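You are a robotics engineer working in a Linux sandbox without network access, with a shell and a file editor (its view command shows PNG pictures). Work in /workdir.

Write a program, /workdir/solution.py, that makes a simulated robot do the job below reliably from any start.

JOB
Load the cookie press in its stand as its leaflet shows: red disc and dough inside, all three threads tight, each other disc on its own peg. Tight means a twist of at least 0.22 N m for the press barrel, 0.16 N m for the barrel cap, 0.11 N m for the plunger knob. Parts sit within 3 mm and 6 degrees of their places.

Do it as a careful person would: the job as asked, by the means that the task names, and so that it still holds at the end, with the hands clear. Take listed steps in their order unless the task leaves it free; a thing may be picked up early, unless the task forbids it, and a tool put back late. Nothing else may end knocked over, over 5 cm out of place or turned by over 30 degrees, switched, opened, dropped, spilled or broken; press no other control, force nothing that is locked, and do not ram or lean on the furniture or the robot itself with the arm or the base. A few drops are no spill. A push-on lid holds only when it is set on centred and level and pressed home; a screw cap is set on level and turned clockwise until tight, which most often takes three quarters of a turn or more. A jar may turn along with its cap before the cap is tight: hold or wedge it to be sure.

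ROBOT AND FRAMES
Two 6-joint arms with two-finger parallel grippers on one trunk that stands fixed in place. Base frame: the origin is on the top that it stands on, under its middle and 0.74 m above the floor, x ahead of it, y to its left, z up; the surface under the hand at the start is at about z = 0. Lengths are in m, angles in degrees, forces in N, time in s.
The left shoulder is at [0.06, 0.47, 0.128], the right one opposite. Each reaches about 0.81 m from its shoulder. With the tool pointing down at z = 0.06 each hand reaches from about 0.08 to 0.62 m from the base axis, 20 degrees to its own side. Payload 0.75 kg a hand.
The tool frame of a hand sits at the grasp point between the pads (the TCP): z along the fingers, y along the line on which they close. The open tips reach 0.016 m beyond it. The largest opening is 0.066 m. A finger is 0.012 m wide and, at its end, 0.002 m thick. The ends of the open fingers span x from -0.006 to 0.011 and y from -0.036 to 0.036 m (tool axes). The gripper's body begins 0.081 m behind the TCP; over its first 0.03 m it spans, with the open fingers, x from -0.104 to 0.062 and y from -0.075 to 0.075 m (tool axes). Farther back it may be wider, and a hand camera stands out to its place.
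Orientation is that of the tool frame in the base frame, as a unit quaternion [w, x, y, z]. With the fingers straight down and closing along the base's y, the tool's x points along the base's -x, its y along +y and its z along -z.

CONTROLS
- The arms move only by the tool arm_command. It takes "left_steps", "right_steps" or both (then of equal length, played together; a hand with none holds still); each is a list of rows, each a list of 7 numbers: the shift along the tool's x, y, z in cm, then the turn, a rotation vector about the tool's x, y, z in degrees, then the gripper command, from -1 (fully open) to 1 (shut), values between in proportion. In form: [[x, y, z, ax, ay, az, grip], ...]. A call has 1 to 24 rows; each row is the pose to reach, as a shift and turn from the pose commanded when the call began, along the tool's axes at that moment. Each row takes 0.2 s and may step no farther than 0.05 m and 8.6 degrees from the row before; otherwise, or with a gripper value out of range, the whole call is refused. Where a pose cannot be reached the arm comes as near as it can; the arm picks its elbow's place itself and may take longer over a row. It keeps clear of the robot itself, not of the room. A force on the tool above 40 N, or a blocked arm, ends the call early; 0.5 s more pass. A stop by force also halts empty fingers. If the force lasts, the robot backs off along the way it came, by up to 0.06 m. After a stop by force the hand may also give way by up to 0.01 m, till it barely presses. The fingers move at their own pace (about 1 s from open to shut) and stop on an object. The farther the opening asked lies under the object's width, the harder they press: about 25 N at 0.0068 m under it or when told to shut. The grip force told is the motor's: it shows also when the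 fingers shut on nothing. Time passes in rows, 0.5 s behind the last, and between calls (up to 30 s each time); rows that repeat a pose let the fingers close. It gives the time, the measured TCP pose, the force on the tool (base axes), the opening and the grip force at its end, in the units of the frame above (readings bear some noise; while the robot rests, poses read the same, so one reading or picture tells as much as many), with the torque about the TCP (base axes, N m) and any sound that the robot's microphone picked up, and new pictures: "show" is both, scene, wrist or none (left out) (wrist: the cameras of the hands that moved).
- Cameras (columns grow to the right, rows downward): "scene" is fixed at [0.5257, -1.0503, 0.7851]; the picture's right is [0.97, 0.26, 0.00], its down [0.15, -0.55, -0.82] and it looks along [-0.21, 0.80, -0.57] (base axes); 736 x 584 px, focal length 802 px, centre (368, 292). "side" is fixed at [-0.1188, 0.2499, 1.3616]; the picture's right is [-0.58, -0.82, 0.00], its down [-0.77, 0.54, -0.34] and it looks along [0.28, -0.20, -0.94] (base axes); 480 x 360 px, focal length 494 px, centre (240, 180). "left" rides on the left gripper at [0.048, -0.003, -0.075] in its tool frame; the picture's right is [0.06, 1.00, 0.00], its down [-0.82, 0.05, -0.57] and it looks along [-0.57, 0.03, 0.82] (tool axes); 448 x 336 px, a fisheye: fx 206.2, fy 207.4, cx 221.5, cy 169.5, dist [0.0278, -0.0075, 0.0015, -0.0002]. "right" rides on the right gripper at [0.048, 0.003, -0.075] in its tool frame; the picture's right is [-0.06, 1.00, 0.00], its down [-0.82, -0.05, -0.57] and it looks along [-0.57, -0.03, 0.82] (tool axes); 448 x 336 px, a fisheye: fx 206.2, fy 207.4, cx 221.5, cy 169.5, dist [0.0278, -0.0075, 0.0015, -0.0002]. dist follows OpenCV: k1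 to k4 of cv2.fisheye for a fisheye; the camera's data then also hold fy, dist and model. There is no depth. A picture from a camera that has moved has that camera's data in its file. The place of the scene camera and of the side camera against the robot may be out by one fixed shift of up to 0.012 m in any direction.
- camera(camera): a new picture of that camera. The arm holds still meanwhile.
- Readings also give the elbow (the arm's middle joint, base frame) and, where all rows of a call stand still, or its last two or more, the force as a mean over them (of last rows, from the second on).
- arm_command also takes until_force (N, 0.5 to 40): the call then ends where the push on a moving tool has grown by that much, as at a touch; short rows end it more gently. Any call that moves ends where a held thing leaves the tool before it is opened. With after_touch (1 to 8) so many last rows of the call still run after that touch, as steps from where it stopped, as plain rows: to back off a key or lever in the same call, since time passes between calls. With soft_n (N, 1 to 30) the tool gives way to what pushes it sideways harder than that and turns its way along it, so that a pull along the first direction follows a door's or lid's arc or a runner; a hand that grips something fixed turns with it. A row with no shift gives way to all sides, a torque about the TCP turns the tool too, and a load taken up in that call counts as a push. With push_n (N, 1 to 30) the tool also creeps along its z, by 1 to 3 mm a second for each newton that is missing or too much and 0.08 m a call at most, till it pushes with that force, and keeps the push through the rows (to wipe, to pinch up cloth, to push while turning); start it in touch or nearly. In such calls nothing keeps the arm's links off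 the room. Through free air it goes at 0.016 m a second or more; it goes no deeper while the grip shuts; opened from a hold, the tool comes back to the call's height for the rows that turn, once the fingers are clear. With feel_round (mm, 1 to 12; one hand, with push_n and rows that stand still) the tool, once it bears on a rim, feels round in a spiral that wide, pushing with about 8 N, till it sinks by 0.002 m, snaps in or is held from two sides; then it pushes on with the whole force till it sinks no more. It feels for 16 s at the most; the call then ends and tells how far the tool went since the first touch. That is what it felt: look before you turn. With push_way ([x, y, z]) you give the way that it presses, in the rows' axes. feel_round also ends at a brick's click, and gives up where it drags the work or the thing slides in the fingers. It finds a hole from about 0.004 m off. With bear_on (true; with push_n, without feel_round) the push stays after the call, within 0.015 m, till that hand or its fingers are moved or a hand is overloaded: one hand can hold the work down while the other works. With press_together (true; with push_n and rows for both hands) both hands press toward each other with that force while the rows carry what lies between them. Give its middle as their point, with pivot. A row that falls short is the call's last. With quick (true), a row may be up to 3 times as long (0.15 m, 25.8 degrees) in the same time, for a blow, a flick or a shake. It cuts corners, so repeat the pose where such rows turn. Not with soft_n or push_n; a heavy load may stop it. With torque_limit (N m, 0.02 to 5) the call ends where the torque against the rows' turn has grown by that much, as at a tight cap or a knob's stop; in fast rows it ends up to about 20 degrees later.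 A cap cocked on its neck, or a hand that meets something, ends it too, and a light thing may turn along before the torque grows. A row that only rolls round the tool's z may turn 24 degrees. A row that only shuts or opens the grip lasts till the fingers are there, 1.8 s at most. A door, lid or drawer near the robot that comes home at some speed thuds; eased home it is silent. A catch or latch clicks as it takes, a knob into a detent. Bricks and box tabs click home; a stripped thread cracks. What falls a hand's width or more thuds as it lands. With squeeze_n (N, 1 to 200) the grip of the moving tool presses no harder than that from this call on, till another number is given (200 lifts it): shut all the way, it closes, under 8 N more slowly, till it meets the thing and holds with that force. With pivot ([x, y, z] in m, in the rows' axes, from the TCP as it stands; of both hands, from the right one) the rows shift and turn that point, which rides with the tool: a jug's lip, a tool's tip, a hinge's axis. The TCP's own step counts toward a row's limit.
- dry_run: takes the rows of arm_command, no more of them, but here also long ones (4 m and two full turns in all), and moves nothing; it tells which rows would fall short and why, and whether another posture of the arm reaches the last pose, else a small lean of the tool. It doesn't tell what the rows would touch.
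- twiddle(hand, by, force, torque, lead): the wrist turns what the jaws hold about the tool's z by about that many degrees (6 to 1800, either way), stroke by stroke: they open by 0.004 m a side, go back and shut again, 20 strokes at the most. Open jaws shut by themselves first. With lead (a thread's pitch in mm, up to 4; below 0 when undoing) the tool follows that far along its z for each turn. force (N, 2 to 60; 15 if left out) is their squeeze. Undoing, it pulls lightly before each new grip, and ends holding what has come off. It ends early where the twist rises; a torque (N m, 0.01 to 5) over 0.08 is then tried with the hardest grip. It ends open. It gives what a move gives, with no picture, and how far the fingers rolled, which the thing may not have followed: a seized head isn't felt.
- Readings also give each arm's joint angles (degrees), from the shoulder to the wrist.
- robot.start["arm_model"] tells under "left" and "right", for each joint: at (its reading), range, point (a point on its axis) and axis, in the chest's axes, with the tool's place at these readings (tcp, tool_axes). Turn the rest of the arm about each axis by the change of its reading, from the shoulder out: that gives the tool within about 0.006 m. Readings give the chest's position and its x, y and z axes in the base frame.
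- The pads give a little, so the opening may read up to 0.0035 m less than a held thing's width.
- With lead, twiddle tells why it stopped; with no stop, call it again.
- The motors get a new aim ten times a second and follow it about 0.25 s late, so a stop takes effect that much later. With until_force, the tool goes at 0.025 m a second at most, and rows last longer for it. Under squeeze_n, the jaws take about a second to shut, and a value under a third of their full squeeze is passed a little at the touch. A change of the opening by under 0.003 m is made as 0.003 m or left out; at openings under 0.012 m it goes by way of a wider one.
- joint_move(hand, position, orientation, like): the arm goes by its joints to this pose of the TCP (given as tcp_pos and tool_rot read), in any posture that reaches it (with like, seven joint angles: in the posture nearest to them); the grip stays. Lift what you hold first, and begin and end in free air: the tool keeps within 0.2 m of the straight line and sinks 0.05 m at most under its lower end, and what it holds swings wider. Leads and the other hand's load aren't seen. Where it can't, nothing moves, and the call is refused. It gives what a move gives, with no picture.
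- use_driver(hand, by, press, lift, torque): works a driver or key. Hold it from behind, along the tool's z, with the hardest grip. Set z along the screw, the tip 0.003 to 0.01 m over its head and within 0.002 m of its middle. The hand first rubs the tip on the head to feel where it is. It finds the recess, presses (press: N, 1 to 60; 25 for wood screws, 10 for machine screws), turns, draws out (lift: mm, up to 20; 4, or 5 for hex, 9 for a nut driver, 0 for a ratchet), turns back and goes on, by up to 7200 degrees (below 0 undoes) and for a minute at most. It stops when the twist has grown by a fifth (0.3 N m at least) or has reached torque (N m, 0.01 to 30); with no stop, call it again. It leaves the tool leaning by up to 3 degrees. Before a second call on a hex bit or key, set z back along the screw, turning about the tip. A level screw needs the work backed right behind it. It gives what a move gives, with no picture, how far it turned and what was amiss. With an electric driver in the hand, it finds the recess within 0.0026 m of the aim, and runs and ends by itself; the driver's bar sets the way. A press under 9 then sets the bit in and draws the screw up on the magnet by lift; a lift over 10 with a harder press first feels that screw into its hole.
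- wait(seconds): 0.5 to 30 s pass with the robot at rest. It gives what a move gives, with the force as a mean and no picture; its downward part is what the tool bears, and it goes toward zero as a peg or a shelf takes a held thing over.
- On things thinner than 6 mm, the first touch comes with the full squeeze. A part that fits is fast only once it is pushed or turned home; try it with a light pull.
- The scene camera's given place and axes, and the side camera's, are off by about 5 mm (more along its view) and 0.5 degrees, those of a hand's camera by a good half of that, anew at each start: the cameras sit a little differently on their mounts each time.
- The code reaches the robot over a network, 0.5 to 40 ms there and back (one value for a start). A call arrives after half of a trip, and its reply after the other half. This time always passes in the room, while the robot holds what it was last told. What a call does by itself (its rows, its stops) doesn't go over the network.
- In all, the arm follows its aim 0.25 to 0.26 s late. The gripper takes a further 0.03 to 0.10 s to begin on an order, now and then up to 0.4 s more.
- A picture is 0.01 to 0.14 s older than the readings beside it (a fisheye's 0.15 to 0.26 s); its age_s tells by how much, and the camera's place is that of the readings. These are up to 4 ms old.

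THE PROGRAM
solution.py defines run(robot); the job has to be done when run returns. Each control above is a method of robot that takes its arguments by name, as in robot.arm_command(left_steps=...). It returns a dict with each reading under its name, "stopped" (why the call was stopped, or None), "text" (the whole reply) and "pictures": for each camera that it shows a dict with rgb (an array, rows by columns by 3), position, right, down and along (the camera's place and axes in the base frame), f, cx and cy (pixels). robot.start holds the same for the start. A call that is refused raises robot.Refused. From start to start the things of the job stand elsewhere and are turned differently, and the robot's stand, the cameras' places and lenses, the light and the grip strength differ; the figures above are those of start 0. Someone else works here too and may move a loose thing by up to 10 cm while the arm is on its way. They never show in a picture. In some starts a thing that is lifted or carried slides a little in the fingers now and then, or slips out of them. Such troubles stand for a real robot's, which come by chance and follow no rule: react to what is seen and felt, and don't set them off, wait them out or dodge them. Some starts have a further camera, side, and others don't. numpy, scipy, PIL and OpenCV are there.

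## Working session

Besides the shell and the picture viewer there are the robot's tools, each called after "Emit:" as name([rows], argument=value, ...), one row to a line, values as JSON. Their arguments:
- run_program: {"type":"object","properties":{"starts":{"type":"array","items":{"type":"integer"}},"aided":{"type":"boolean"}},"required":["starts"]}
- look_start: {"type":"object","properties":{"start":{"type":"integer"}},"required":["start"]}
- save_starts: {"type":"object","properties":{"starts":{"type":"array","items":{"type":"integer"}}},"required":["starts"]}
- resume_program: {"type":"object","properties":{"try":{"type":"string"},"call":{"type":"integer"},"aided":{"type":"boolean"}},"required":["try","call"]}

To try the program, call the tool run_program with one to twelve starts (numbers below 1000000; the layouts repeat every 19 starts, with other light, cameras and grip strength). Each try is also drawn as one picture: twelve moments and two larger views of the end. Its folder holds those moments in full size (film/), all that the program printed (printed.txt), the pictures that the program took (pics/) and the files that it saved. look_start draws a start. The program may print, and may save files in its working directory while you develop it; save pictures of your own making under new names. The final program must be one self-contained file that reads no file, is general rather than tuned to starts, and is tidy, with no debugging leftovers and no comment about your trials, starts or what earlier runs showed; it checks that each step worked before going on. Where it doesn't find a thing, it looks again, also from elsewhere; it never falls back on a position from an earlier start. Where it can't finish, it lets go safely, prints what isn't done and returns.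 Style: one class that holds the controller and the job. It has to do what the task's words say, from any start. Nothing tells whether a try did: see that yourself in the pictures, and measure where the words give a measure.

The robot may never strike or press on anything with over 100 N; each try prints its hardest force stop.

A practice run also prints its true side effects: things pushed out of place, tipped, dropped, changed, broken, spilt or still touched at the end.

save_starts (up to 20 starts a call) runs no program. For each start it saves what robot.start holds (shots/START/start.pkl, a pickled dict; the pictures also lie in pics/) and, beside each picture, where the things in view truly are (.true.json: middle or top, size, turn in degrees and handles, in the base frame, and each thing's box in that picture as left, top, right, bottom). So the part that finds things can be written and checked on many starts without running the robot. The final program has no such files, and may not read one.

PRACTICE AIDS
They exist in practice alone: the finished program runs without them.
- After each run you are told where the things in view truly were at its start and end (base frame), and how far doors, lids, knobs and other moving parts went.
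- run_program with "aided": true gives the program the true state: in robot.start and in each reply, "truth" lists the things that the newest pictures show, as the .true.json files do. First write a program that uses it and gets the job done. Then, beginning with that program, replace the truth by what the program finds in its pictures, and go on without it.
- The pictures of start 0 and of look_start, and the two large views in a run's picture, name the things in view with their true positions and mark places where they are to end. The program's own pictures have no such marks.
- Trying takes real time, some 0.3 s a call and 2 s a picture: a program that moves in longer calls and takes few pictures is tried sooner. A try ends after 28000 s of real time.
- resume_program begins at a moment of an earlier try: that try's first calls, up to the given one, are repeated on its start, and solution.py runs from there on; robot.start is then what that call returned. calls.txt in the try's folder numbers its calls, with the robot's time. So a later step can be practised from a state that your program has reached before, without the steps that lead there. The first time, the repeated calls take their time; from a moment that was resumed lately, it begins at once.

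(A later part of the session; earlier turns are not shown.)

Emit:
run_program(starts=[24,27,38,39,40,41,42,44], aided=true)

```text
start 24: the program ran to its end; ended at 428 s after 383 calls; force stops 0; side effects: none; picture: runs/072_start24/film.png
truly, at the start (base frame, m): press stand middle [0.297, -0.053, 0.028], turned -95.0 degrees; nose ring middle [0.449, 0.263, 0.01], turned -160.0 degrees; blue disc middle [0.212, -0.289, 0.016], turned -89.0 degrees; red disc middle [0.286, -0.287, 0.016], turned -89.0 degrees; green disc middle [0.36, -0.286, 0.016], turned -89.0 degrees; yellow disc middle [0.434, -0.284, 0.016], turned -89.0 degrees; chilled dough log middle [0.232, 0.307, 0.034], turned -70.0 degrees; press plunger middle [0.367, 0.381, 0.045], turned -3.0 degrees; press barrel middle [0.127, 0.042, 0.026], turned -98.0 degrees; barrel cap middle [0.438, -0.09, 0.009], turned -146.0 degrees; plunger knob middle [0.428, 0.092, 0.016], turned 14.0 degrees; ribbed drainer middle [0.323, -0.287, 0.007], turned -89.0 degrees; press leaflet middle [0.612, 0.063, 0.133], turned -89.0 degrees; white saucer middle [0.232, 0.307, 0.007], turned -70.0 degrees; cake pillar middle [0.357, -0.53, 0.05], turned -90.0 degrees; sugar bee middle [0.305, -0.53, 0.038], turned 0.0 degrees
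truly, at the end (base frame, m): press stand middle [0.297, -0.058, 0.028], turned -95.0 degrees; nose ring middle [0.303, 0.008, 0.032], turned 164.0 degrees; blue disc middle [0.212, -0.289, 0.016], turned -89.0 degrees; red disc middle [0.303, 0.009, 0.028], turned -63.0 degrees; green disc middle [0.36, -0.286, 0.016], turned -89.0 degrees; yellow disc middle [0.434, -0.284, 0.016], turned -89.0 degrees; chilled dough log middle [0.232, 0.307, 0.034], turned -70.0 degrees; press plunger middle [0.367, 0.381, 0.045], turned -3.0 degrees; press barrel middle [0.303, 0.008, 0.086], turned 121.0 degrees; barrel cap middle [0.438, -0.09, 0.009], turned -146.0 degrees; plunger knob middle [0.428, 0.092, 0.016], turned 14.0 degrees; sugar bee middle [0.253, -0.53, 0.038], turned 0.0 degrees; sugar bee middle [0.305, -0.53, 0.038], turned 0.0 degrees; cake pillar middle [0.357, -0.53, 0.05], turned -90.0 degrees; sugar bee middle [0.253, -0.585, 0.038], turned 0.0 degrees; sugar bee middle [0.305, -0.585, 0.038], turned 0.0 degrees
REFUSED joint_move it found no way there; nothing moved {'position': [0.297, 0.019, 0.219], 'like': [63.036, 0.474, 0.0, 121.608, 6.022, -17.915, -2.3
The cookie press is loaded.
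  TRUTH ring [1.7 0.2] z22 t0 y164 | red [0.7 0.1] z25 t0 y-63 | barrel [1.7 0.2] z36 t0 y121
real 621 calls 382 t 427.9

start 27: the program ran to its end; ended at 369 s after 307 calls; force stops 0; side effects: none; picture: runs/072_start27/film.png
truly, at the start (base frame, m): press stand middle [0.392, -0.106, 0.028], turned 175.0 degrees; nose ring middle [0.457, 0.223, 0.01], turned -145.0 degrees; blue disc middle [0.205, -0.253, 0.016], turned -87.0 degrees; red disc middle [0.279, -0.249, 0.016], turned -87.0 degrees; green disc middle [0.353, -0.245, 0.016], turned -87.0 degrees; yellow disc middle [0.427, -0.241, 0.016], turned -87.0 degrees; chilled dough log middle [0.282, 0.306, 0.034], turned -88.0 degrees; press plunger middle [0.341, 0.054, 0.045], turned -178.0 degrees; press barrel middle [0.207, 0.002, 0.026], turned 57.0 degrees; barrel cap middle [0.355, 0.133, 0.009], turned -100.0 degrees; plunger knob middle [0.132, 0.119, 0.016], turned -107.0 degrees; ribbed drainer middle [0.316, -0.247, 0.007], turned -87.0 degrees; white saucer middle [0.282, 0.306, 0.007], turned -88.0 degrees; press leaflet middle [0.634, 0.02, 0.133], turned -90.0 degrees; sugar bee middle [0.305, -0.53, 0.038], turned 0.0 degrees; cake pillar middle [0.357, -0.53, 0.05], turned -90.0 degrees
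truly, at the end (base frame, m): press stand middle [0.395, -0.105, 0.028], turned 175.0 degrees; nose ring middle [0.464, -0.111, 0.032], turned 62.0 degrees; blue disc middle [0.205, -0.253, 0.016], turned -87.0 degrees; red disc middle [0.465, -0.11, 0.028], turned -72.0 degrees; green disc middle [0.353, -0.245, 0.016], turned -87.0 degrees; yellow disc middle [0.427, -0.241, 0.016], turned -87.0 degrees; chilled dough log middle [0.282, 0.306, 0.034], turned -88.0 degrees; press plunger middle [0.341, 0.054, 0.045], turned -178.0 degrees; press barrel middle [0.464, -0.111, 0.086], turned -136.0 degrees; barrel cap middle [0.355, 0.133, 0.009], turned -100.0 degrees; plunger knob middle [0.132, 0.119, 0.016], turned -107.0 degrees; sugar bee middle [0.305, -0.53, 0.038], turned 0.0 degrees; sugar bee middle [0.253, -0.53, 0.038], turned 0.0 degrees; cake pillar middle [0.357, -0.53, 0.05], turned -90.0 degrees; sugar bee middle [0.305, -0.585, 0.038], turned 0.0 degrees; sugar bee middle [0.253, -0.585, 0.038], turned 0.0 degrees
REFUSED joint_move it found no way there; nothing moved {'position': [0.445, -0.118, 0.231], 'like': [40.555, 2.378, 0.0, 119.79, -12.867, -22.717, 6.
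REFUSED joint_move it found no way there; nothing moved {'position': [0.379, -0.034, 0.216], 'like': [54.655, 45.988, 0.0, 19.998, -2.495, 111.359, 8.
REFUSED joint_move it found no way there; nothing moved {'position': [0.447, -0.115, 0.231], 'like': [40.693, 3.031, 0.0, 119.479, -12.23, -23.759, 6.
The cookie press is loaded.
  TRUTH ring [-1.3 -0. ] z22 t0 y62 | red [-2.2 -1.1] z25 t0 y-72 | barrel [-1.3 -0. ] z36 t0 y-136
real 555 calls 304 t 368.9

start 38: the program ran to its end; ended at 469 s after 402 calls; force stops 0; side effects: none; picture: runs/072_start38/film.png
truly, at the start (base frame, m): press stand middle [0.207, -0.053, 0.028], turned 155.0 degrees; nose ring middle [0.43, 0.34, 0.01], turned -38.0 degrees; blue disc middle [0.233, -0.242, 0.016], turned -112.0 degrees; red disc middle [0.302, -0.269, 0.016], turned -112.0 degrees; green disc middle [0.371, -0.297, 0.016], turned -112.0 degrees; yellow disc middle [0.44, -0.324, 0.016], turned -112.0 degrees; chilled dough log middle [0.257, 0.248, 0.034], turned -75.0 degrees; press plunger middle [0.138, 0.115, 0.045], turned 68.0 degrees; press barrel middle [0.482, 0.205, 0.026], turned -3.0 degrees; barrel cap middle [0.26, 0.122, 0.009], turned 175.0 degrees; plunger knob middle [0.39, 0.127, 0.016], turned -73.0 degrees; white saucer middle [0.257, 0.248, 0.007], turned -75.0 degrees; ribbed drainer middle [0.337, -0.283, 0.007], turned -112.0 degrees; press leaflet middle [0.634, -0.03, 0.133], turned -90.0 degrees
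truly, at the end (base frame, m): press stand middle [0.208, -0.058, 0.028], turned 154.0 degrees; nose ring middle [0.27, -0.089, 0.032], turned -94.0 degrees; blue disc middle [0.233, -0.242, 0.016], turned -112.0 degrees; red disc middle [0.269, -0.09, 0.028], turned -41.0 degrees; green disc middle [0.371, -0.297, 0.016], turned -112.0 degrees; yellow disc middle [0.44, -0.324, 0.016], turned -112.0 degrees; chilled dough log middle [0.257, 0.248, 0.034], turned -75.0 degrees; press plunger middle [0.138, 0.115, 0.045], turned 68.0 degrees; press barrel middle [0.27, -0.089, 0.086], turned 53.0 degrees; barrel cap middle [0.26, 0.122, 0.009], turned 175.0 degrees; plunger knob middle [0.39, 0.127, 0.016], turned -73.0 degrees; sugar bee middle [0.305, -0.58, 0.038], turned 0.0 degrees; sugar bee middle [0.253, -0.58, 0.038], turned 0.0 degrees; cake pillar middle [0.357, -0.58, 0.05], turned -90.0 degrees; ribbed drainer middle [0.337, -0.283, 0.007], turned -112.0 degrees; white saucer middle [0.257, 0.248, 0.007], turned -75.0 degrees
REFUSED joint_move it found no way there; nothing moved {'position': [0.354, -0.062, 0.182], 'like': [59.556, 50.879, 0.0, 19.275, 4.481, 93.779, -16.
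REFUSED joint_move it found no way there; nothing moved {'position': [0.275, -0.071, 0.237], 'like': [66.585, 11.548, 0.0, 105.127, -17.999, -16.268, 
Trying again: the barrel's thread did not catch, so its other end goes down.
REFUSED joint_move it found no way there; nothing moved {'position': [0.388, 0.252, 0.226], 'like': [31.563, -3.609, 0.0, 96.07, 4.171, 72.0, 163.939]
REFUSED joint_move it found no way there; nothing moved {'position': [0.41, 0.083, 0.218], 'like': [48.961, 4.219, 0.0, 99.755, -6.493, 27.769, 88.195
REFUSED joint_move it found no way there; nothing moved {'position': [0.274, -0.074, 0.237], 'like': [66.876, 12.054, 0.0, 104.595, -17.259, -16.445, 
The cookie press is loaded.
  TRUTH ring [-1.3  0.7] z22 t0 y-94 | red [-0.9  2. ] z25 t0 y-41 | barrel [-1.3  0.7] z36 t0 y53
real 689 calls 397 t 468.9

start 39: the program ran to its end; ended at 407 s after 356 calls; force stops 0; side effects: none; picture: runs/072_start39/film.png
truly, at the start (base frame, m): press stand middle [0.296, -0.085, 0.028], turned -144.0 degrees; nose ring middle [0.125, 0.127, 0.01], turned -96.0 degrees; blue disc middle [0.233, -0.29, 0.016], turned -97.0 degrees; red disc middle [0.306, -0.299, 0.016], turned -97.0 degrees; green disc middle [0.379, -0.309, 0.016], turned -97.0 degrees; yellow disc middle [0.453, -0.318, 0.016], turned -97.0 degrees; chilled dough log middle [0.228, 0.275, 0.034], turned -99.0 degrees; press plunger middle [0.484, -0.033, 0.045], turned 63.0 degrees; press barrel middle [0.449, 0.154, 0.026], turned 11.0 degrees; barrel cap middle [0.248, 0.104, 0.009], turned -51.0 degrees; plunger knob middle [0.489, -0.16, 0.016], turned -69.0 degrees; ribbed drainer middle [0.343, -0.304, 0.007], turned -97.0 degrees; cake pillar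 middle [0.357, -0.58, 0.05], turned -90.0 degrees; sugar bee middle [0.305, -0.58, 0.038], turned 0.0 degrees; press leaflet middle [0.634, -0.03, 0.133], turned -90.0 degrees; white saucer middle [0.228, 0.275, 0.007], turned -99.0 degrees
truly, at the end (base frame, m): press stand middle [0.299, -0.089, 0.028], turned -146.0 degrees; nose ring middle [0.355, -0.051, 0.032], turned -71.0 degrees; blue disc middle [0.233, -0.29, 0.016], turned -97.0 degrees; red disc middle [0.355, -0.052, 0.028], turned -51.0 degrees; green disc middle [0.379, -0.309, 0.016], turned -97.0 degrees; yellow disc middle [0.453, -0.318, 0.016], turned -97.0 degrees; chilled dough log middle [0.228, 0.275, 0.034], turned -99.0 degrees; press plunger middle [0.484, -0.033, 0.045], turned 63.0 degrees; press barrel middle [0.355, -0.051, 0.086], turned 128.0 degrees; barrel cap middle [0.248, 0.104, 0.009], turned -51.0 degrees; plunger knob middle [0.489, -0.16, 0.016], turned -69.0 degrees; sugar bee middle [0.305, -0.58, 0.038], turned 0.0 degrees; sugar bee middle [0.253, -0.58, 0.038], turned 0.0 degrees; cake pillar middle [0.357, -0.58, 0.05], turned -90.0 degrees; ribbed drainer middle [0.343, -0.304, 0.007], turned -97.0 degrees; white saucer middle [0.228, 0.275, 0.007], turned -99.0 degrees
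REFUSED joint_move it found no way there; nothing moved {'position': [0.467, 0.03, 0.182], 'like': [45.923, 50.621, 0.0, 19.277, 3.953, 96.362, -16.08
REFUSED joint_move it found no way there; nothing moved {'position': [0.354, -0.04, 0.228], 'like': [60.178, 12.842, 0.0, 102.952, 1.415, -11.692, -4.
Trying again: the barrel's thread did not catch, so its other end goes down.
REFUSED joint_move it found no way there; nothing moved {'position': [0.445, 0.118, 0.221], 'like': [37.453, 43.224, 0.0, 25.396, 14.197, 113.277, 79.
REFUSED joint_move it found no way there; nothing moved {'position': [0.451, -0.007, 0.19], 'like': [48.535, 28.881, 0.0, 63.707, 8.397, 50.647, 37.04
REFUSED joint_move it found no way there; nothing moved {'position': [0.471, 0.032, 0.182], 'like': [45.546, 50.621, 0.0, 19.277, 3.884, 95.78, -15.79
REFUSED joint_move it found no way there; nothing moved {'position': [0.354, -0.04, 0.228], 'like': [60.2, 12.825, 0.0, 102.72, 2.002, -11.101, -4.62]
The cookie press is loaded.
  TRUTH ring [ 0.3 -0.2] z22 t0 y-71 | red [0.9 0.6] z25 t0 y-51 | barrel [ 0.3 -0.2] z36 t0 y128
real 599 calls 350 t 407.3

start 40: the program ran to its end; ended at 536 s after 474 calls; force stops 0; side effects: none; picture: runs/072_start40/film.png
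truly, at the start (base frame, m): press stand middle [0.312, 0.003, 0.028], turned -91.0 degrees; nose ring middle [0.168, -0.015, 0.01], turned -60.0 degrees; blue disc middle [0.245, -0.319, 0.016], turned -77.0 degrees; red disc middle [0.317, -0.303, 0.016], turned -77.0 degrees; green disc middle [0.389, -0.286, 0.016], turned -77.0 degrees; yellow disc middle [0.462, -0.269, 0.016], turned -77.0 degrees; chilled dough log middle [0.275, 0.29, 0.034], turned -90.0 degrees; press plunger middle [0.22, 0.41, 0.045], turned 17.0 degrees; press barrel middle [0.283, 0.188, 0.026], turned 44.0 degrees; barrel cap middle [0.168, 0.119, 0.009], turned 169.0 degrees; plunger knob middle [0.391, 0.309, 0.016], turned 86.0 degrees; white saucer middle [0.275, 0.29, 0.007], turned -90.0 degrees; ribbed drainer middle [0.353, -0.294, 0.007], turned -77.0 degrees; press leaflet middle [0.634, 0.02, 0.133], turned -90.0 degrees
truly, at the end (base frame, m): press stand middle [0.364, -0.004, 0.028], turned -90.0 degrees; nose ring middle [0.364, 0.064, 0.032], turned -25.0 degrees; blue disc middle [0.245, -0.319, 0.016], turned -77.0 degrees; red disc middle [0.365, 0.062, 0.028], turned -48.0 degrees; green disc middle [0.39, -0.286, 0.016], turned -77.0 degrees; yellow disc middle [0.462, -0.269, 0.016], turned -77.0 degrees; chilled dough log middle [0.275, 0.29, 0.034], turned -90.0 degrees; press plunger middle [0.22, 0.41, 0.045], turned 17.0 degrees; press barrel middle [0.364, 0.064, 0.086], turned 141.0 degrees; barrel cap middle [0.168, 0.119, 0.009], turned 169.0 degrees; plunger knob middle [0.391, 0.309, 0.016], turned 86.0 degrees; sugar bee middle [0.253, -0.53, 0.038], turned 0.0 degrees; sugar bee middle [0.305, -0.53, 0.038], turned 0.0 degrees; cake pillar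 middle [0.357, -0.53, 0.05], turned -90.0 degrees; sugar bee middle [0.253, -0.585, 0.038], turned 0.0 degrees; sugar bee middle [0.305, -0.585, 0.038], turned 0.0 degrees
Trying again: the barrel's thread did not catch, so its other end goes down.
REFUSED joint_move it found no way there; nothing moved {'position': [0.387, 0.216, 0.217], 'like': [37.265, 0.842, 0.0, 92.31, 1.208, 72.285, 171.153
REFUSED joint_move it found no way there; nothing moved {'position': [0.382, 0.095, 0.2], 'like': [47.727, 0.351, 0.0, 107.797, 9.949, 24.406, 79.451]
REFUSED joint_move it found no way there; nothing moved {'position': [0.382, 0.095, 0.2], 'like': [47.727, 0.351, 0.0, 107.797, 9.949, 24.406, 79.451]
The cookie press is loaded.
  TRUTH ring [0. 0.] z22 t0 y-25 | red [2. 1.] z25 t0 y-48 | barrel [0. 0.] z36 t0 y141
real 799 calls 471 t 536.4

start 41: the program ran to its end; ended at 362 s after 318 calls; force stops 0; side effects: none; picture: runs/072_start41/film.png
truly, at the start (base frame, m): press stand middle [0.303, -0.02, 0.028], turned -92.0 degrees; nose ring middle [0.159, 0.016, 0.01], turned 44.0 degrees; blue disc middle [0.202, -0.26, 0.016], turned -97.0 degrees; red disc middle [0.276, -0.269, 0.016], turned -97.0 degrees; green disc middle [0.349, -0.278, 0.016], turned -97.0 degrees; yellow disc middle [0.423, -0.287, 0.016], turned -97.0 degrees; chilled dough log middle [0.212, 0.29, 0.034], turned -88.0 degrees; press plunger middle [0.37, 0.175, 0.045], turned 158.0 degrees; press barrel middle [0.479, 0.101, 0.026], turned -125.0 degrees; barrel cap middle [0.339, 0.345, 0.009], turned 74.0 degrees; plunger knob middle [0.43, -0.022, 0.016], turned 68.0 degrees; ribbed drainer middle [0.312, -0.274, 0.007], turned -97.0 degrees; white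 saucer middle [0.212, 0.29, 0.007], turned -88.0 degrees; press leaflet middle [0.634, 0.02, 0.133], turned -90.0 degrees; cake pillar middle [0.357, -0.53, 0.05], turned -90.0 degrees; sugar bee middle [0.305, -0.53, 0.038], turned 0.0 degrees
truly, at the end (base frame, m): press stand middle [0.304, -0.023, 0.028], turned -92.0 degrees; nose ring middle [0.307, 0.044, 0.032], turned 58.0 degrees; blue disc middle [0.202, -0.26, 0.016], turned -97.0 degrees; red disc middle [0.306, 0.043, 0.028], turned -59.0 degrees; green disc middle [0.349, -0.278, 0.016], turned -97.0 degrees; yellow disc middle [0.423, -0.287, 0.016], turned -97.0 degrees; chilled dough log middle [0.212, 0.29, 0.034], turned -88.0 degrees; press plunger middle [0.37, 0.175, 0.045], turned 158.0 degrees; press barrel middle [0.307, 0.044, 0.086], turned 60.0 degrees; barrel cap middle [0.339, 0.345, 0.009], turned 74.0 degrees; plunger knob middle [0.43, -0.022, 0.016], turned 68.0 degrees; sugar bee middle [0.305, -0.53, 0.038], turned 0.0 degrees; sugar bee middle [0.253, -0.53, 0.038], turned 0.0 degrees; cake pillar middle [0.357, -0.53, 0.05], turned -90.0 degrees; sugar bee middle [0.305, -0.585, 0.038], turned 0.0 degrees; sugar bee middle [0.253, -0.585, 0.038], turned 0.0 degrees
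REFUSED joint_move it found no way there; nothing moved {'position': [0.227, -0.028, 0.19], 'like': [71.343, 37.59, 0.0, 40.894, 0.446, 101.123, 11.55
REFUSED joint_move it found no way there; nothing moved {'position': [0.31, 0.056, 0.219], 'like': [58.742, -4.159, 0.0, 126.742, -1.05, -17.695, 0.36
The cookie press is loaded.
  TRUTH ring [0.9 0.7] z22 t0 y58 | red [ 2.  -0.3] z25 t0 y-59 | barrel [0.9 0.7] z36 t0 y60
real 504 calls 316 t 361.7

start 42: the program ran to its end; ended at 517 s after 420 calls; force stops 0; side effects: none; picture: runs/072_start42/film.png
truly, at the start (base frame, m): press stand middle [0.31, 0.03, 0.028], turned -90.0 degrees; nose ring middle [0.139, 0.027, 0.01], turned -38.0 degrees; blue disc middle [0.225, -0.264, 0.016], turned -82.0 degrees; red disc middle [0.299, -0.254, 0.016], turned -82.0 degrees; green disc middle [0.372, -0.244, 0.016], turned -82.0 degrees; yellow disc middle [0.445, -0.235, 0.016], turned -82.0 degrees; chilled dough log middle [0.298, 0.379, 0.034], turned -55.0 degrees; press plunger middle [0.428, -0.031, 0.045], turned 177.0 degrees; press barrel middle [0.465, 0.359, 0.026], turned 113.0 degrees; barrel cap middle [0.292, 0.252, 0.009], turned 76.0 degrees; plunger knob middle [0.108, 0.221, 0.016], turned -19.0 degrees; white saucer middle [0.298, 0.379, 0.007], turned -55.0 degrees; ribbed drainer middle [0.335, -0.249, 0.007], turned -82.0 degrees; press leaflet middle [0.604, 0.065, 0.133], turned -87.0 degrees; cake pillar middle [0.357, -0.48, 0.05], turned -90.0 degrees; sugar bee middle [0.305, -0.48, 0.038], turned 0.0 degrees
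truly, at the end (base frame, m): press stand middle [0.309, 0.026, 0.028], turned -90.0 degrees; nose ring middle [0.309, 0.093, 0.032], turned -23.0 degrees; blue disc middle [0.225, -0.264, 0.016], turned -82.0 degrees; red disc middle [0.31, 0.094, 0.028], turned -55.0 degrees; green disc middle [0.372, -0.244, 0.016], turned -82.0 degrees; yellow disc middle [0.445, -0.235, 0.016], turned -82.0 degrees; chilled dough log middle [0.298, 0.379, 0.034], turned -55.0 degrees; press plunger middle [0.428, -0.031, 0.045], turned 177.0 degrees; press barrel middle [0.309, 0.093, 0.086], turned 108.0 degrees; barrel cap middle [0.292, 0.252, 0.009], turned 76.0 degrees; plunger knob middle [0.108, 0.221, 0.016], turned -19.0 degrees; sugar bee middle [0.253, -0.48, 0.038], turned 0.0 degrees; sugar bee middle [0.305, -0.48, 0.038], turned 0.0 degrees; cake pillar middle [0.357, -0.48, 0.05], turned -90.0 degrees; sugar bee middle [0.253, -0.535, 0.038], turned 0.0 degrees; sugar bee middle [0.305, -0.535, 0.038], turned 0.0 degrees
REFUSED joint_move it found no way there; nothing moved {'position': [0.31, 0.108, 0.222], 'like': [52.929, -11.819, 0.0, 135.863, -14.429, -21.95, 12
Trying again: the barrel's thread did not catch, so its other end goes down.
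REFUSED joint_move it found no way there; nothing moved {'position': [0.155, 0.106, 0.216], 'like': [73.925, -4.332, 0.0, 98.266, 2.742, 74.339, 165.5
REFUSED joint_move it found no way there; nothing moved {'position': [0.268, 0.076, 0.194], 'like': [63.398, -7.358, 0.0, 116.582, -5.949, 25.683, 89.
REFUSED joint_move it found no way there; nothing moved {'position': [0.311, 0.106, 0.222], 'like': [53.079, -11.439, 0.0, 135.401, -13.772, -21.699, 
REFUSED joint_move it found no way there; nothing moved {'position': [0.41, 0.12, 0.217], 'like': [45.432, 29.266, 0.0, 49.864, -1.177, 100.351, -11.4
REFUSED joint_move it found no way there; nothing moved {'position': [0.306, 0.105, 0.221], 'like': [53.595, -10.446, 0.0, 137.404, -11.407, -28.16, 9
The cookie press is loaded.
  TRUTH ring [1. 0.] z22 t0 y-23 | red [0. 1.] z25 t0 y-55 | barrel [1. 0.] z36 t0 y108
real 777 calls 414 t 516.5

start 44: the program ran to its end; ended at 626 s after 510 calls; force stops 0; side effects: none; picture: runs/072_start44/film.png
truly, at the start (base frame, m): press stand middle [0.321, -0.058, 0.028], turned 16.0 degrees; nose ring middle [0.04, 0.137, 0.01], turned 18.0 degrees; blue disc middle [0.088, -0.23, 0.016], turned -97.0 degrees; red disc middle [0.161, -0.239, 0.016], turned -97.0 degrees; green disc middle [0.235, -0.248, 0.016], turned -97.0 degrees; yellow disc middle [0.308, -0.256, 0.016], turned -97.0 degrees; chilled dough log middle [0.241, 0.235, 0.034], turned -85.0 degrees; press plunger middle [0.418, 0.241, 0.045], turned -28.0 degrees; press barrel middle [0.222, 0.378, 0.026], turned -125.0 degrees; barrel cap middle [0.381, 0.114, 0.009], turned -34.0 degrees; plunger knob middle [0.113, -0.035, 0.016], turned -75.0 degrees; white saucer middle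 [0.241, 0.235, 0.007], turned -85.0 degrees; ribbed drainer middle [0.198, -0.243, 0.007], turned -97.0 degrees; press leaflet middle [0.576, -0.017, 0.133], turned -90.0 degrees
truly, at the end (base frame, m): press stand middle [0.324, -0.057, 0.028], turned 15.0 degrees; nose ring middle [0.259, -0.075, 0.032], turned 1.0 degrees; blue disc middle [0.088, -0.23, 0.016], turned -97.0 degrees; red disc middle [0.26, -0.075, 0.028], turned -42.0 degrees; green disc middle [0.235, -0.248, 0.016], turned -97.0 degrees; yellow disc middle [0.308, -0.256, 0.016], turned -97.0 degrees; chilled dough log middle [0.241, 0.235, 0.034], turned -85.0 degrees; press plunger middle [0.418, 0.241, 0.045], turned -28.0 degrees; press barrel middle [0.26, -0.074, 0.081], turned 94.0 degrees; barrel cap middle [0.381, 0.114, 0.009], turned -34.0 degrees; plunger knob middle [0.113, -0.035, 0.016], turned -75.0 degrees; cake pillar middle [0.307, -0.58, 0.05], turned -90.0 degrees; sugar bee middle [0.255, -0.58, 0.038], turned 0.0 degrees; sugar bee middle [0.203, -0.58, 0.038], turned 0.0 degrees; cake pillar middle [0.307, -0.635, 0.05], turned -90.0 degrees; sugar bee middle [0.255, -0.635, 0.038], turned 0.0 degrees
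REFUSED joint_move it found no way there; nothing moved {'position': [0.167, -0.105, 0.22], 'like': [79.903, 46.821, 0.0, 18.981, -1.38, 99.111, 3.554
REFUSED joint_move it found no way there; nothing moved {'position': [0.166, -0.082, 0.259], 'like': [79.717, 42.5, 0.0, 18.992, -1.781, 103.457, 3.86
REFUSED joint_move it found no way there; nothing moved {'position': [0.26, -0.059, 0.229], 'like': [66.377, 18.467, 0.0, 114.591, -10.132, -55.106, 4
REFUSED joint_move it found no way there; nothing moved {'position': [0.26, -0.059, 0.229], 'like': [66.377, 18.467, 0.0, 114.591, -10.132, -55.106, 4
The cookie press is loaded.
  TRUTH ring [ 0.6 -0.6] z22 t0 y1 | red [ 1.5 -0.8] z25 t0 y-42 | barrel [1.8 0.1] z31 t180 y94
real 1004 calls 506 t 626.4
```

```bash
cd /workdir; for s in 24 27 38 39 40 41 42 44; do echo "== $s"; grep -h "FOOT\|caught?\|seated?\|Trying\|first touch" runs/072_start$s/log.txt | cut -c1-190; done
```

```text
== 24
   FOOT ring 22.6 true [0.022, 0.043] tilt 1 rel [0. 0. 0.] ring 0.022 1
   [158] seated? ring True 0.83/152[0.2 0.1 1.3]t0.2 0.84/152[0.1 0.2 1.4]t0.4
   FOOT red 37.9 true [0.03, 0.061] tilt 21 rel [-1. -1. 13.] ring 0.022 0
   FOOT red 38.2 true [0.03, 0.061] tilt 21 rel [-2. -1. 13.] ring 0.022 0
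   FOOT red 38.3 true [0.03, 0.061] tilt 21 rel [-1. -1. 14.] ring 0.022 0
   FOOT red 38.0 true [0.03, 0.061] tilt 21 rel [-1. -1. 13.] ring 0.022 0
   FOOT red 38.7 true [0.03, 0.061] tilt 21 rel [-2. -1. 14.] ring 0.022 0
   FOOT red 37.3 true [0.03, 0.061] tilt 21 rel [ 0. -1. 14.] ring 0.022 0
   [319] seated? ring True 0.75/151[-0.5  0.2 -0.7]t0.5 0.73/150[-1.  -1.  -0.2]t1.8
   [322] seated? red True red [-1.2  0.2] z25 t0 y-64
   FOOT barrel 35.7 true [0.035, 0.136] tilt 0 rel [ 0.  0. 54.] ring 0.022 0
   [370] caught? True 1.00/76 1.00/76 0.34/76 [34.8, 34.6, 46.8] barrel [1.7 0.2] z35 t0 y121
   [377] seated? barrel True 1.00/68[-0.2  0.7 -0.7]t0.1 1.00/68[-0.   0.4 -1.5]t0.4
== 27
   FOOT ring 24.7 true [0.021, 0.05] tilt 6 rel [0. 0. 0.] ring 0.021 6
   [163] seated? ring True 0.86/152[-0.6 -0.1  1.3]t0.2 0.87/152[-0.8  0.1  1.5]t0.5
   FOOT red 37.3 true [0.03, 0.06] tilt 20 rel [ 0.  1. 13.] ring 0.022 0
   [210] seated? ring True 0.71/152[-0.1 -0.6  1.1]t0.2 0.77/152[-0.7 -1.1  1.2]t1.3
   [213] seated? red True red [-1.4 -0.3] z25 t0 y-78
   FOOT barrel 41.0 true [0.04, 0.142] tilt 2 rel [ 0.  0. 59.] ring 0.022 0
   [259 arm_command t=315.4] the right tool went since the first touch: [-0.0011, -0.0007, -0.0021]
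   FOOT barrel 41.5 true [0.039, 0.144] tilt 5 rel [ 2.  1. 60.] ring 0.022 0
   FOOT barrel 35.0 true [0.035, 0.136] tilt 0 rel [ 0.  0. 54.] ring 0.022 0
   [292] caught? True 0.99/78 0.99/78 0.37/78 [34.3, 34.0, 46.0] barrel [-1.3 -0. ] z35 t0 y-136
   [299] seated? barrel True 1.00/68[-0.8  0.2  0.1]t0.1 1.00/68[-0.6  0.1 -0.3]t0.3
== 38
   FOOT ring 23.0 true [0.022, 0.042] tilt 0 rel [0. 0. 0.] ring 0.022 0
   [162] seated? ring True 0.90/152[-0.2 -0.   1.6]t0.3 0.91/152[-0.3  0.2  1.7]t0.6
   FOOT red 37.5 true [0.031, 0.06] tilt 20 rel [-1. -2. 14.] ring 0.022 0
   FOOT red 37.9 true [0.032, 0.06] tilt 19 rel [-1. -1. 14.] ring 0.022 0
   FOOT red 37.3 true [0.031, 0.06] tilt 21 rel [ 0.  0. 14.] ring 0.022 0
   [257] seated? ring True 0.59/152[-0.5 -1.4  1.4]t0.1 0.60/155[0.1 0.7 2.5]t4.5
   [260] seated? red True red [ 0. -2.] z19 t25 y-48
   FOOT barrel 30.5 true [0.031, 0.131] tilt 180 rel [ 0. -1. 49.] ring 0.022 0
   [312] caught? False 0.19/75 1.00/74 0.30/76 [36.5, 28.7, 42.0] barrel [-1.8  1.6] z31 t180 y105
Trying again: the barrel's thread did not catch, so its other end goes down.
   FOOT barrel 35.1 true [0.035, 0.136] tilt 0 rel [ 0.  0. 54.] ring 0.022 0
   [385] caught? True 1.00/72 1.00/73 0.36/76 [35.1, 34.8, 43.9] barrel [-1.3  0.7] z35 t0 y53
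   [392] seated? barrel True 1.00/68[-0.2  0.6 -0.3]t0.1 1.00/69[-0.1  0.2 -1.9]t0.8
== 39
   FOOT ring 23.3 true [0.022, 0.042] tilt 0 rel [0. 0. 0.] ring 0.022 0
   [163] seated? ring True 0.90/151[-0.6 -0.2  1.4]t0.2 0.90/151[-0.7 -0.1  1.5]t0.4
   FOOT red 38.3 true [0.031, 0.061] tilt 21 rel [-1. -1. 14.] ring 0.022 0
   FOOT red 37.2 true [0.031, 0.061] tilt 21 rel [-1. -2. 14.] ring 0.022 0
   [232] seated? ring True 0.70/152[ 0.2 -0.  -0.3]t0.5 0.74/152[-0.2 -0.9  0.3]t1.4
   [235] seated? red True red [-1.6 -0.1] z25 t0 y-52
   FOOT barrel 29.9 true [0.031, 0.131] tilt 180 rel [ 0. -1. 49.] ring 0.022 0
   [279] caught? False 0.17/76 1.00/76 0.28/76 [38.4, 29.8, 42.5] barrel [-0.5  1.6] z31 t180 y120
Trying again: the barrel's thread did not catch, so its other end goes down.
   FOOT barrel 34.5 true [0.035, 0.136] tilt 0 rel [ 0.  0. 54.] ring 0.022 0
   [338] caught? True 1.00/76 0.91/76 0.37/76 [34.4, 34.2, 43.7] barrel [0.9 0.6] z35 t0 y128
   [345] seated? barrel True 1.00/70[-0.5  0.1  0.1]t0.1 1.00/71[-0.4 -0.2 -1.1]t0.6
== 40
   FOOT ring 22.5 true [0.022, 0.042] tilt 0 rel [0. 0. 0.] ring 0.022 0
   [179] seated? ring True 0.89/152[0.2 0.3 1.4]t0.2 0.89/152[0.1 0.4 1.5]t0.4
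   FOOT red 38.9 true [0.035, 0.061] tilt 19 rel [-1. -2. 16.] ring 0.022 0
   FOOT red 39.4 true [0.034, 0.06] tilt 18 rel [-1. -2. 15.] ring 0.022 0
   FOOT red 38.4 true [0.033, 0.059] tilt 18 rel [-1.  0. 14.] ring 0.022 0
   FOOT red 39.3 true [0.033, 0.06] tilt 19 rel [-1. -2. 15.] ring 0.022 0
   FOOT red 38.7 true [0.034, 0.059] tilt 18 rel [-2. -1. 13.] ring 0.022 2
   FOOT red 37.9 true [0.034, 0.059] tilt 17 rel [-1. -2. 14.] ring 0.022 1
   FOOT red 37.1 true [0.033, 0.059] tilt 18 rel [ 1.  1. 14.] ring 0.022 0
   [356] seated? ring True 0.78/151[ 0.8 -0.2 -0.8]t0.5 0.77/151[ 0.5 -1.1 -0.3]t1.5
   [359] seated? red True red [-1.  1.] z25 t0 y-46
   FOOT barrel 31.4 true [0.031, 0.131] tilt 180 rel [ 2. -1. 49.] ring 0.022 0
   [403] caught? False 0.53/76 0.99/76 0.30/76 [32.6, 31.7, 40.3] barrel [1. 2.] z31 t180 y134
Trying again: the barrel's thread did not catch, so its other end goes down.
   FOOT barrel 36.1 true [0.035, 0.136] tilt 0 rel [ 0.  0. 54.] ring 0.022 0
   [459] caught? True 1.00/76 0.60/72 0.28/76 [34.8, 37.2, 45.1] barrel [0. 0.] z35 t0 y141
   [466] seated? barrel True 1.00/68[-0.4  0.3 -0.6]t0.1 1.00/68[-0.1  0.1 -1.6]t0.5
== 41
   FOOT ring 23.1 true [0.022, 0.042] tilt 0 rel [0. 0. 0.] ring 0.022 0
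   [168] seated? ring True 0.93/153[-0.2  0.2  1.6]t0.2 0.93/153[-0.3  0.3  1.7]t0.4
   FOOT red 38.1 true [0.032, 0.062] tilt 21 rel [-1. -1. 15.] ring 0.022 0
   FOOT red 37.5 true [0.032, 0.061] tilt 21 rel [-1. -2. 15.] ring 0.022 0
   [238] seated? ring True 0.77/153[-0.6  0.1 -0.7]t0.4 0.80/152[-1.  -0.8 -0.1]t1.3
   [241] seated? red True red [-1.1  0.6] z25 t0 y-52
   FOOT barrel 35.9 true [0.035, 0.136] tilt 0 rel [ 0.  0. 53.] ring 0.022 0
   [304] caught? True 1.00/72 1.00/72 0.32/72 [34.9, 34.6, 44.4] barrel [0.9 0.7] z35 t0 y60
   [311] seated? barrel True 1.00/66[-0.   0.5 -0.6]t0.0 1.00/66[ 0.   0.4 -1.2]t0.3
== 42
   FOOT ring 23.2 true [0.022, 0.043] tilt 1 rel [0. 0. 0.] ring 0.022 1
   [162] seated? ring True 0.91/151[0.5 0.1 1.3]t0.2 0.92/151[0.4 0.2 1.4]t0.3
   FOOT red 38.5 true [0.032, 0.059] tilt 18 rel [-1.  0. 13.] ring 0.022 0
   FOOT red 39.3 true [0.032, 0.059] tilt 18 rel [ 0. -1. 14.] ring 0.022 0
   FOOT red 36.5 true [0.032, 0.059] tilt 18 rel [ 2.  1. 14.] ring 0.022 0
   [261] seated? ring True 0.74/152[-0.4 -0.3 -0.6]t0.4 0.77/152[-0.7 -1.3 -0. ]t1.4
   [264] seated? red True red [0. 0.] z25 t0 y-53
   FOOT barrel 32.0 true [0.031, 0.132] tilt 179 rel [ 1. -2. 49.] ring 0.022 0
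   [311] caught? False 0.28/76 1.00/72 0.32/76 [36.9, 30.8, 42.4] barrel [2. 1.] z31 t179 y122
Trying again: the barrel's thread did not catch, so its other end goes down.
   FOOT barrel 41.7 true [0.04, 0.143] tilt 2 rel [ 0.  0. 59.] ring 0.022 0
   [367 arm_command t=458.4] the left tool went since the first touch: [-0.0077, 0.0025, -0.0016]
   FOOT barrel 42.0 true [0.04, 0.143] tilt 3 rel [ 1. -1. 60.] ring 0.022 0
   FOOT barrel 35.9 true [0.035, 0.136] tilt 0 rel [ 0.  0. 53.] ring 0.022 0
   [402] caught? True 1.00/76 1.00/76 0.33/76 [35.0, 34.8, 44.3] barrel [1. 0.] z35 t0 y109
   [409] seated? barrel True 1.00/71[-0.1  0.5 -0.5]t0.1 1.00/71[ 0.1  0.3 -1.2]t0.3
== 44
   FOOT ring 22.6 true [0.022, 0.043] tilt 0 rel [0. 0. 0.] ring 0.022 0
   [165] seated? ring True 0.85/152[0.2 0.4 0.7]t0.2 0.86/152[0.1 0.1 0.9]t0.5
   FOOT red 38.3 true [0.031, 0.062] tilt 22 rel [ 0.  0. 15.] ring 0.022 0
   FOOT red 39.0 true [0.032, 0.061] tilt 20 rel [-1.  1. 15.] ring 0.022 0
   FOOT red 38.2 true [0.032, 0.062] tilt 21 rel [ 1.  0. 15.] ring 0.022 0
   FOOT red 38.7 true [0.032, 0.062] tilt 21 rel [ 1. -1. 15.] ring 0.022 0
   FOOT red 38.2 true [0.032, 0.061] tilt 21 rel [-1.  2. 15.] ring 0.022 0
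   FOOT red 38.3 true [0.032, 0.062] tilt 21 rel [ 1. -1. 15.] ring 0.022 0
   FOOT red 37.1 true [0.032, 0.061] tilt 21 rel [ 1.  1. 15.] ring 0.022 0
   [352] seated? ring True 0.64/153[-1.2 -0.9  2.1]t0.0 0.64/153[-1.  -0.8  2.1]t0.3
   [355] seated? red False red [2.  1.1] z22 t25 y-48
   [358] seated? red True red [2.  1.1] z22 t25 y-48
   FOOT barrel 45.3 true [0.044, 0.146] tilt 177 rel [-4. -7. 63.] ring 0.022 0
   [401 arm_command t=466.8] the left tool went since the first touch: [-0.0053, 0.0035, -0.005]
   FOOT barrel 44.0 true [0.041, 0.146] tilt 176 rel [-6. -9. 62.] ring 0.022 0
   FOOT barrel 45.2 true [0.045, 0.147] tilt 178 rel [-2. -7. 64.] ring 0.022 0
   [427 arm_command t=508.0] the left tool went since the first touch: [0.0027, -0.0008, -0.0066] | stopped in row 4 (left hand): it sank and bears again, or is held from two sides; the comm
   FOOT barrel 41.6 true [0.04, 0.145] tilt 176 rel [ 2. -1. 60.] ring 0.022 0
   FOOT barrel 40.7 true [0.04, 0.145] tilt 175 rel [ 4. -9. 60.] ring 0.022 0
   [454 arm_command t=562.1] the left tool went since the first touch: [-0.003, 0.0044, -0.0028]
   FOOT barrel 39.6 true [0.038, 0.145] tilt 174 rel [ 2. -4. 60.] ring 0.022 0
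   FOOT barrel 30.2 true [0.03, 0.135] tilt 175 rel [ 0.  4. 51.] ring 0.022 0
   [487] caught? True 0.97/76 0.26/72 0.23/72 [33.8, 35.0, 45.3] barrel [1.6 3.3] z30 t175 y94
   [494] seated? barrel False 1.00/68[-0.3  0.8 -4.9]t0.1 1.00/68[-0.4  0.8 -4.6]t0.2
   [499] seated? barrel True 1.00/69[-0.5  0.7 -4.3]t0.1 1.00/69[-0.6  0.6 -4.2]t0.1
```

```bash
cd /workdir; sed -n '/checkpoint red/,$p' runs/072_start44/log.txt | cut -c1-230
```

```text
== checkpoint red call 359 t=391.1
 plan barrel 0.79 left lean 75
   [368] sight barrel 1.00/84 1.00/84 err [2.4 0.7 0.4] tilt 90.0
   [371] sight barrel 1.00/80 1.00/80 err [2.4 0.6 0.2] tilt 90.0
   [377] held barrel 1.00/80 1.00/72 change [-0.1  0.3 -0.5] 0.5 err [2.7 0.6 0.7] foot 100.7 tilt 90.0 91 F [0.6, 0.3, -2.0]
   [383] stand True 0.77/69 0.77/69 err [8.1 0.9 0.1] 0.7
   [383] sight ring 0.62/156 0.62/156 err [6.  1.1 2. ] tilt 0.9
   [389] held barrel 0.62/156 1.00/72 change [-1.2 -0.7  0.4] 0.4 err [5.9 1.4 0.3] foot 54.3 tilt 0.3 179 F [0.3, 0.4, 0.2]
   [389] moved? False 0.79/38 [-1.8 -0.5  0.4]
   [398] held barrel 0.79/38 0.97/72 change [-0.2 -0.1  0.1] 2.7 err [5.5 1.1 0.4] foot 45.4 tilt 1.7 177 F [-2.1, -2.7, 11.1]
   FOOT barrel 45.3 true [0.044, 0.146] tilt 177 rel [-4. -7. 63.] ring 0.022 0
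   [401 arm_command t=466.8] the left tool went since the first touch: [-0.0053, 0.0035, -0.005]
   [403] held barrel 0.27/75 0.36/65 change [-1.6 -0.3  0.1] 6.8 err [ 4.6  2.1 -0.1] foot 44.1 tilt 4.4 176 F [0.5, -2.4, 7.7]
   FOOT barrel 44.0 true [0.041, 0.146] tilt 176 rel [-6. -9. 62.] ring 0.022 0
   [407] held barrel 0.36/65 0.97/71 change [ 0.2 -0.2  0.3] 0.5 err [5.4 1.4 0.2] foot 43.3 tilt 3.7 176 F [0.7, -2.3, 1.0]
REFUSED joint_move it found no way there; nothing moved {'position': [0.167, -0.105, 0.22], 'like': [79.903, 46.821, 0.0, 18.981, -1.38, 99.111, 3.554]}
   [413] stand True 0.85/72 0.85/72 err [7.7 1.8 0.6] -0.2
   [413] sight ring 0.66/157 0.66/157 err [6.6 0.7 2.3] tilt 0.8
   [419] held barrel 0.66/157 0.97/71 change [0.1 0.  0. ] 0.2 err [5.3 1.7 0.3] foot 54.3 tilt 0.2 178 F [0.3, -0.6, -0.3]
   [419] moved? False 0.62/28 [-0.8 -1.4 -0.5]
   [424] held barrel 0.62/28 0.97/68 change [-0.2  0.  -0.1] 3.5 err [ 5.4  2.7 -0.2] foot 45.8 tilt 1.6 178 F [-1.1, -1.8, 10.1]
   FOOT barrel 45.2 true [0.045, 0.147] tilt 178 rel [-2. -7. 64.] ring 0.022 0
   [427 arm_command t=508.0] the left tool went since the first touch: [0.0027, -0.0008, -0.0066] | stopped in row 4 (left hand): it sank and bears again, or is held from two sides; the commanded pose is now the measured one
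   [429] held barrel 0.31/76 0.23/54 change [ 0.1  0.1 -0.5] 6.7 err [ 4.9  3.3 -0.2] foot 42.2 tilt 6.8 176 F [-0.8, 0.6, 0.9]
   FOOT barrel 41.6 true [0.04, 0.145] tilt 176 rel [ 2. -1. 60.] ring 0.022 0
   [433] held barrel 0.23/54 0.94/66 change [ 0.7 -0.2 -0. ] 0.6 err [ 4.4  3.4 -1.2] foot 61.3 tilt 7.9 175 F [1.0, -1.6, -3.2]
   [438] stand True 0.93/60 0.93/60 err [8.  1.6 0.1] -0.0
   [438] sight ring 0.72/156 0.72/156 err [5.8 1.  0.7] tilt 0.8
   [444] held barrel 0.72/156 1.00/66 change [-0.7  0.1  0.1] 0.1 err [ 4.8  3.8 -1.4] foot 55.6 tilt 0.4 176 F [-0.2, 1.4, 0.4]
   [444] moved? False 0.33/2 [-0.1 -2.1 -0.1]
   [451] held barrel 0.33/2 0.95/65 change [0.3 0.1 0. ] 0.9 err [ 4.9  3.4 -1.2] foot 40.8 tilt 1.3 175 F [-0.6, -0.2, 10.7]
   FOOT barrel 40.7 true [0.04, 0.145] tilt 175 rel [ 4. -9. 60.] ring 0.022 0
   [454 arm_command t=562.1] the left tool went since the first touch: [-0.003, 0.0044, -0.0028]
   [456] held barrel 0.27/74 0.44/26 change [-1.4  0.1 -0.1] 2.4 err [ 4.5  3.7 -2.3] foot 39.7 tilt 2.8 174 F [3.7, -1.0, 9.5]
   FOOT barrel 39.6 true [0.038, 0.145] tilt 174 rel [ 2. -4. 60.] ring 0.022 0
   [460] held barrel 0.44/26 0.94/64 change [ 0.6 -0.3 -0.6] 0.6 err [ 4.4  4.7 -3.4] foot 36.6 tilt 2.9 173 F [0.0, -1.2, -3.3]
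REFUSED joint_move it found no way there; nothing moved {'position': [0.166, -0.082, 0.259], 'like': [79.717, 42.5, 0.0, 18.992, -1.781, 103.457, 3.863]}
   [466] stand True 0.87/62 0.88/62 err [7.4 1.  0.2] 0.0
   [466] sight ring 0.69/156 0.69/156 err [6.  1.  0.7] tilt 0.7
REFUSED joint_move it found no way there; nothing moved {'position': [0.26, -0.059, 0.229], 'like': [66.377, 18.467, 0.0, 114.591, -10.132, -55.106, 4.556]}
REFUSED joint_move it found no way there; nothing moved {'position': [0.26, -0.059, 0.229], 'like': [66.377, 18.467, 0.0, 114.591, -10.132, -55.106, 4.556]}
   [474] held barrel 0.69/156 0.94/64 change [-0.5 -0.   0.2] 1.0 err [ 5.   4.8 -2.4] foot 54.6 tilt 1.1 175 F [-0.7, 1.3, 1.2]
   [474] moved? False 0.00/0 [ 0.   0.  -0.2]
   [482] held barrel 0.00/0 0.97/64 change [0.2 0.2 0. ] 0.3 err [ 4.7  4.4 -2.6] foot 30.4 tilt 1.0 175 F [-0.6, 1.4, 7.2]
   FOOT barrel 30.2 true [0.03, 0.135] tilt 175 rel [ 0.  4. 51.] ring 0.022 0
   [486] stand True 0.67/121 0.45/126 err [6.3 0.4 0.2] 0.3
   [487] sight ring 0.91/56 0.91/56 err [7.1 0.8 0.6] tilt 0.4
   [487] caught? True 0.97/76 0.26/72 0.23/72 [33.8, 35.0, 45.3] barrel [1.6 3.3] z30 t175 y94
   [494] stand True 0.83/162 0.83/162 err [6.3 1.3 0.3] 0.5
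   [494] seated? barrel False 1.00/68[-0.3  0.8 -4.9]t0.1 1.00/68[-0.4  0.8 -4.6]t0.2
   [499] stand True 0.71/116 0.47/132 err [6.3 1.1 0.1] 0.6
   [499] seated? barrel True 1.00/69[-0.5  0.7 -4.3]t0.1 1.00/69[-0.6  0.6 -4.2]t0.1
  TRUTH ring [ 0.6 -0.6] z22 t0 y1 | red [ 1.5 -0.8] z25 t0 y-42 | barrel [1.8 0.1] z31 t180 y94
== checkpoint barrel call 500 t=619.6
The cookie press is loaded.
  TRUTH ring [ 0.6 -0.6] z22 t0 y1 | red [ 1.5 -0.8] z25 t0 y-42 | barrel [1.8 0.1] z31 t180 y94
```

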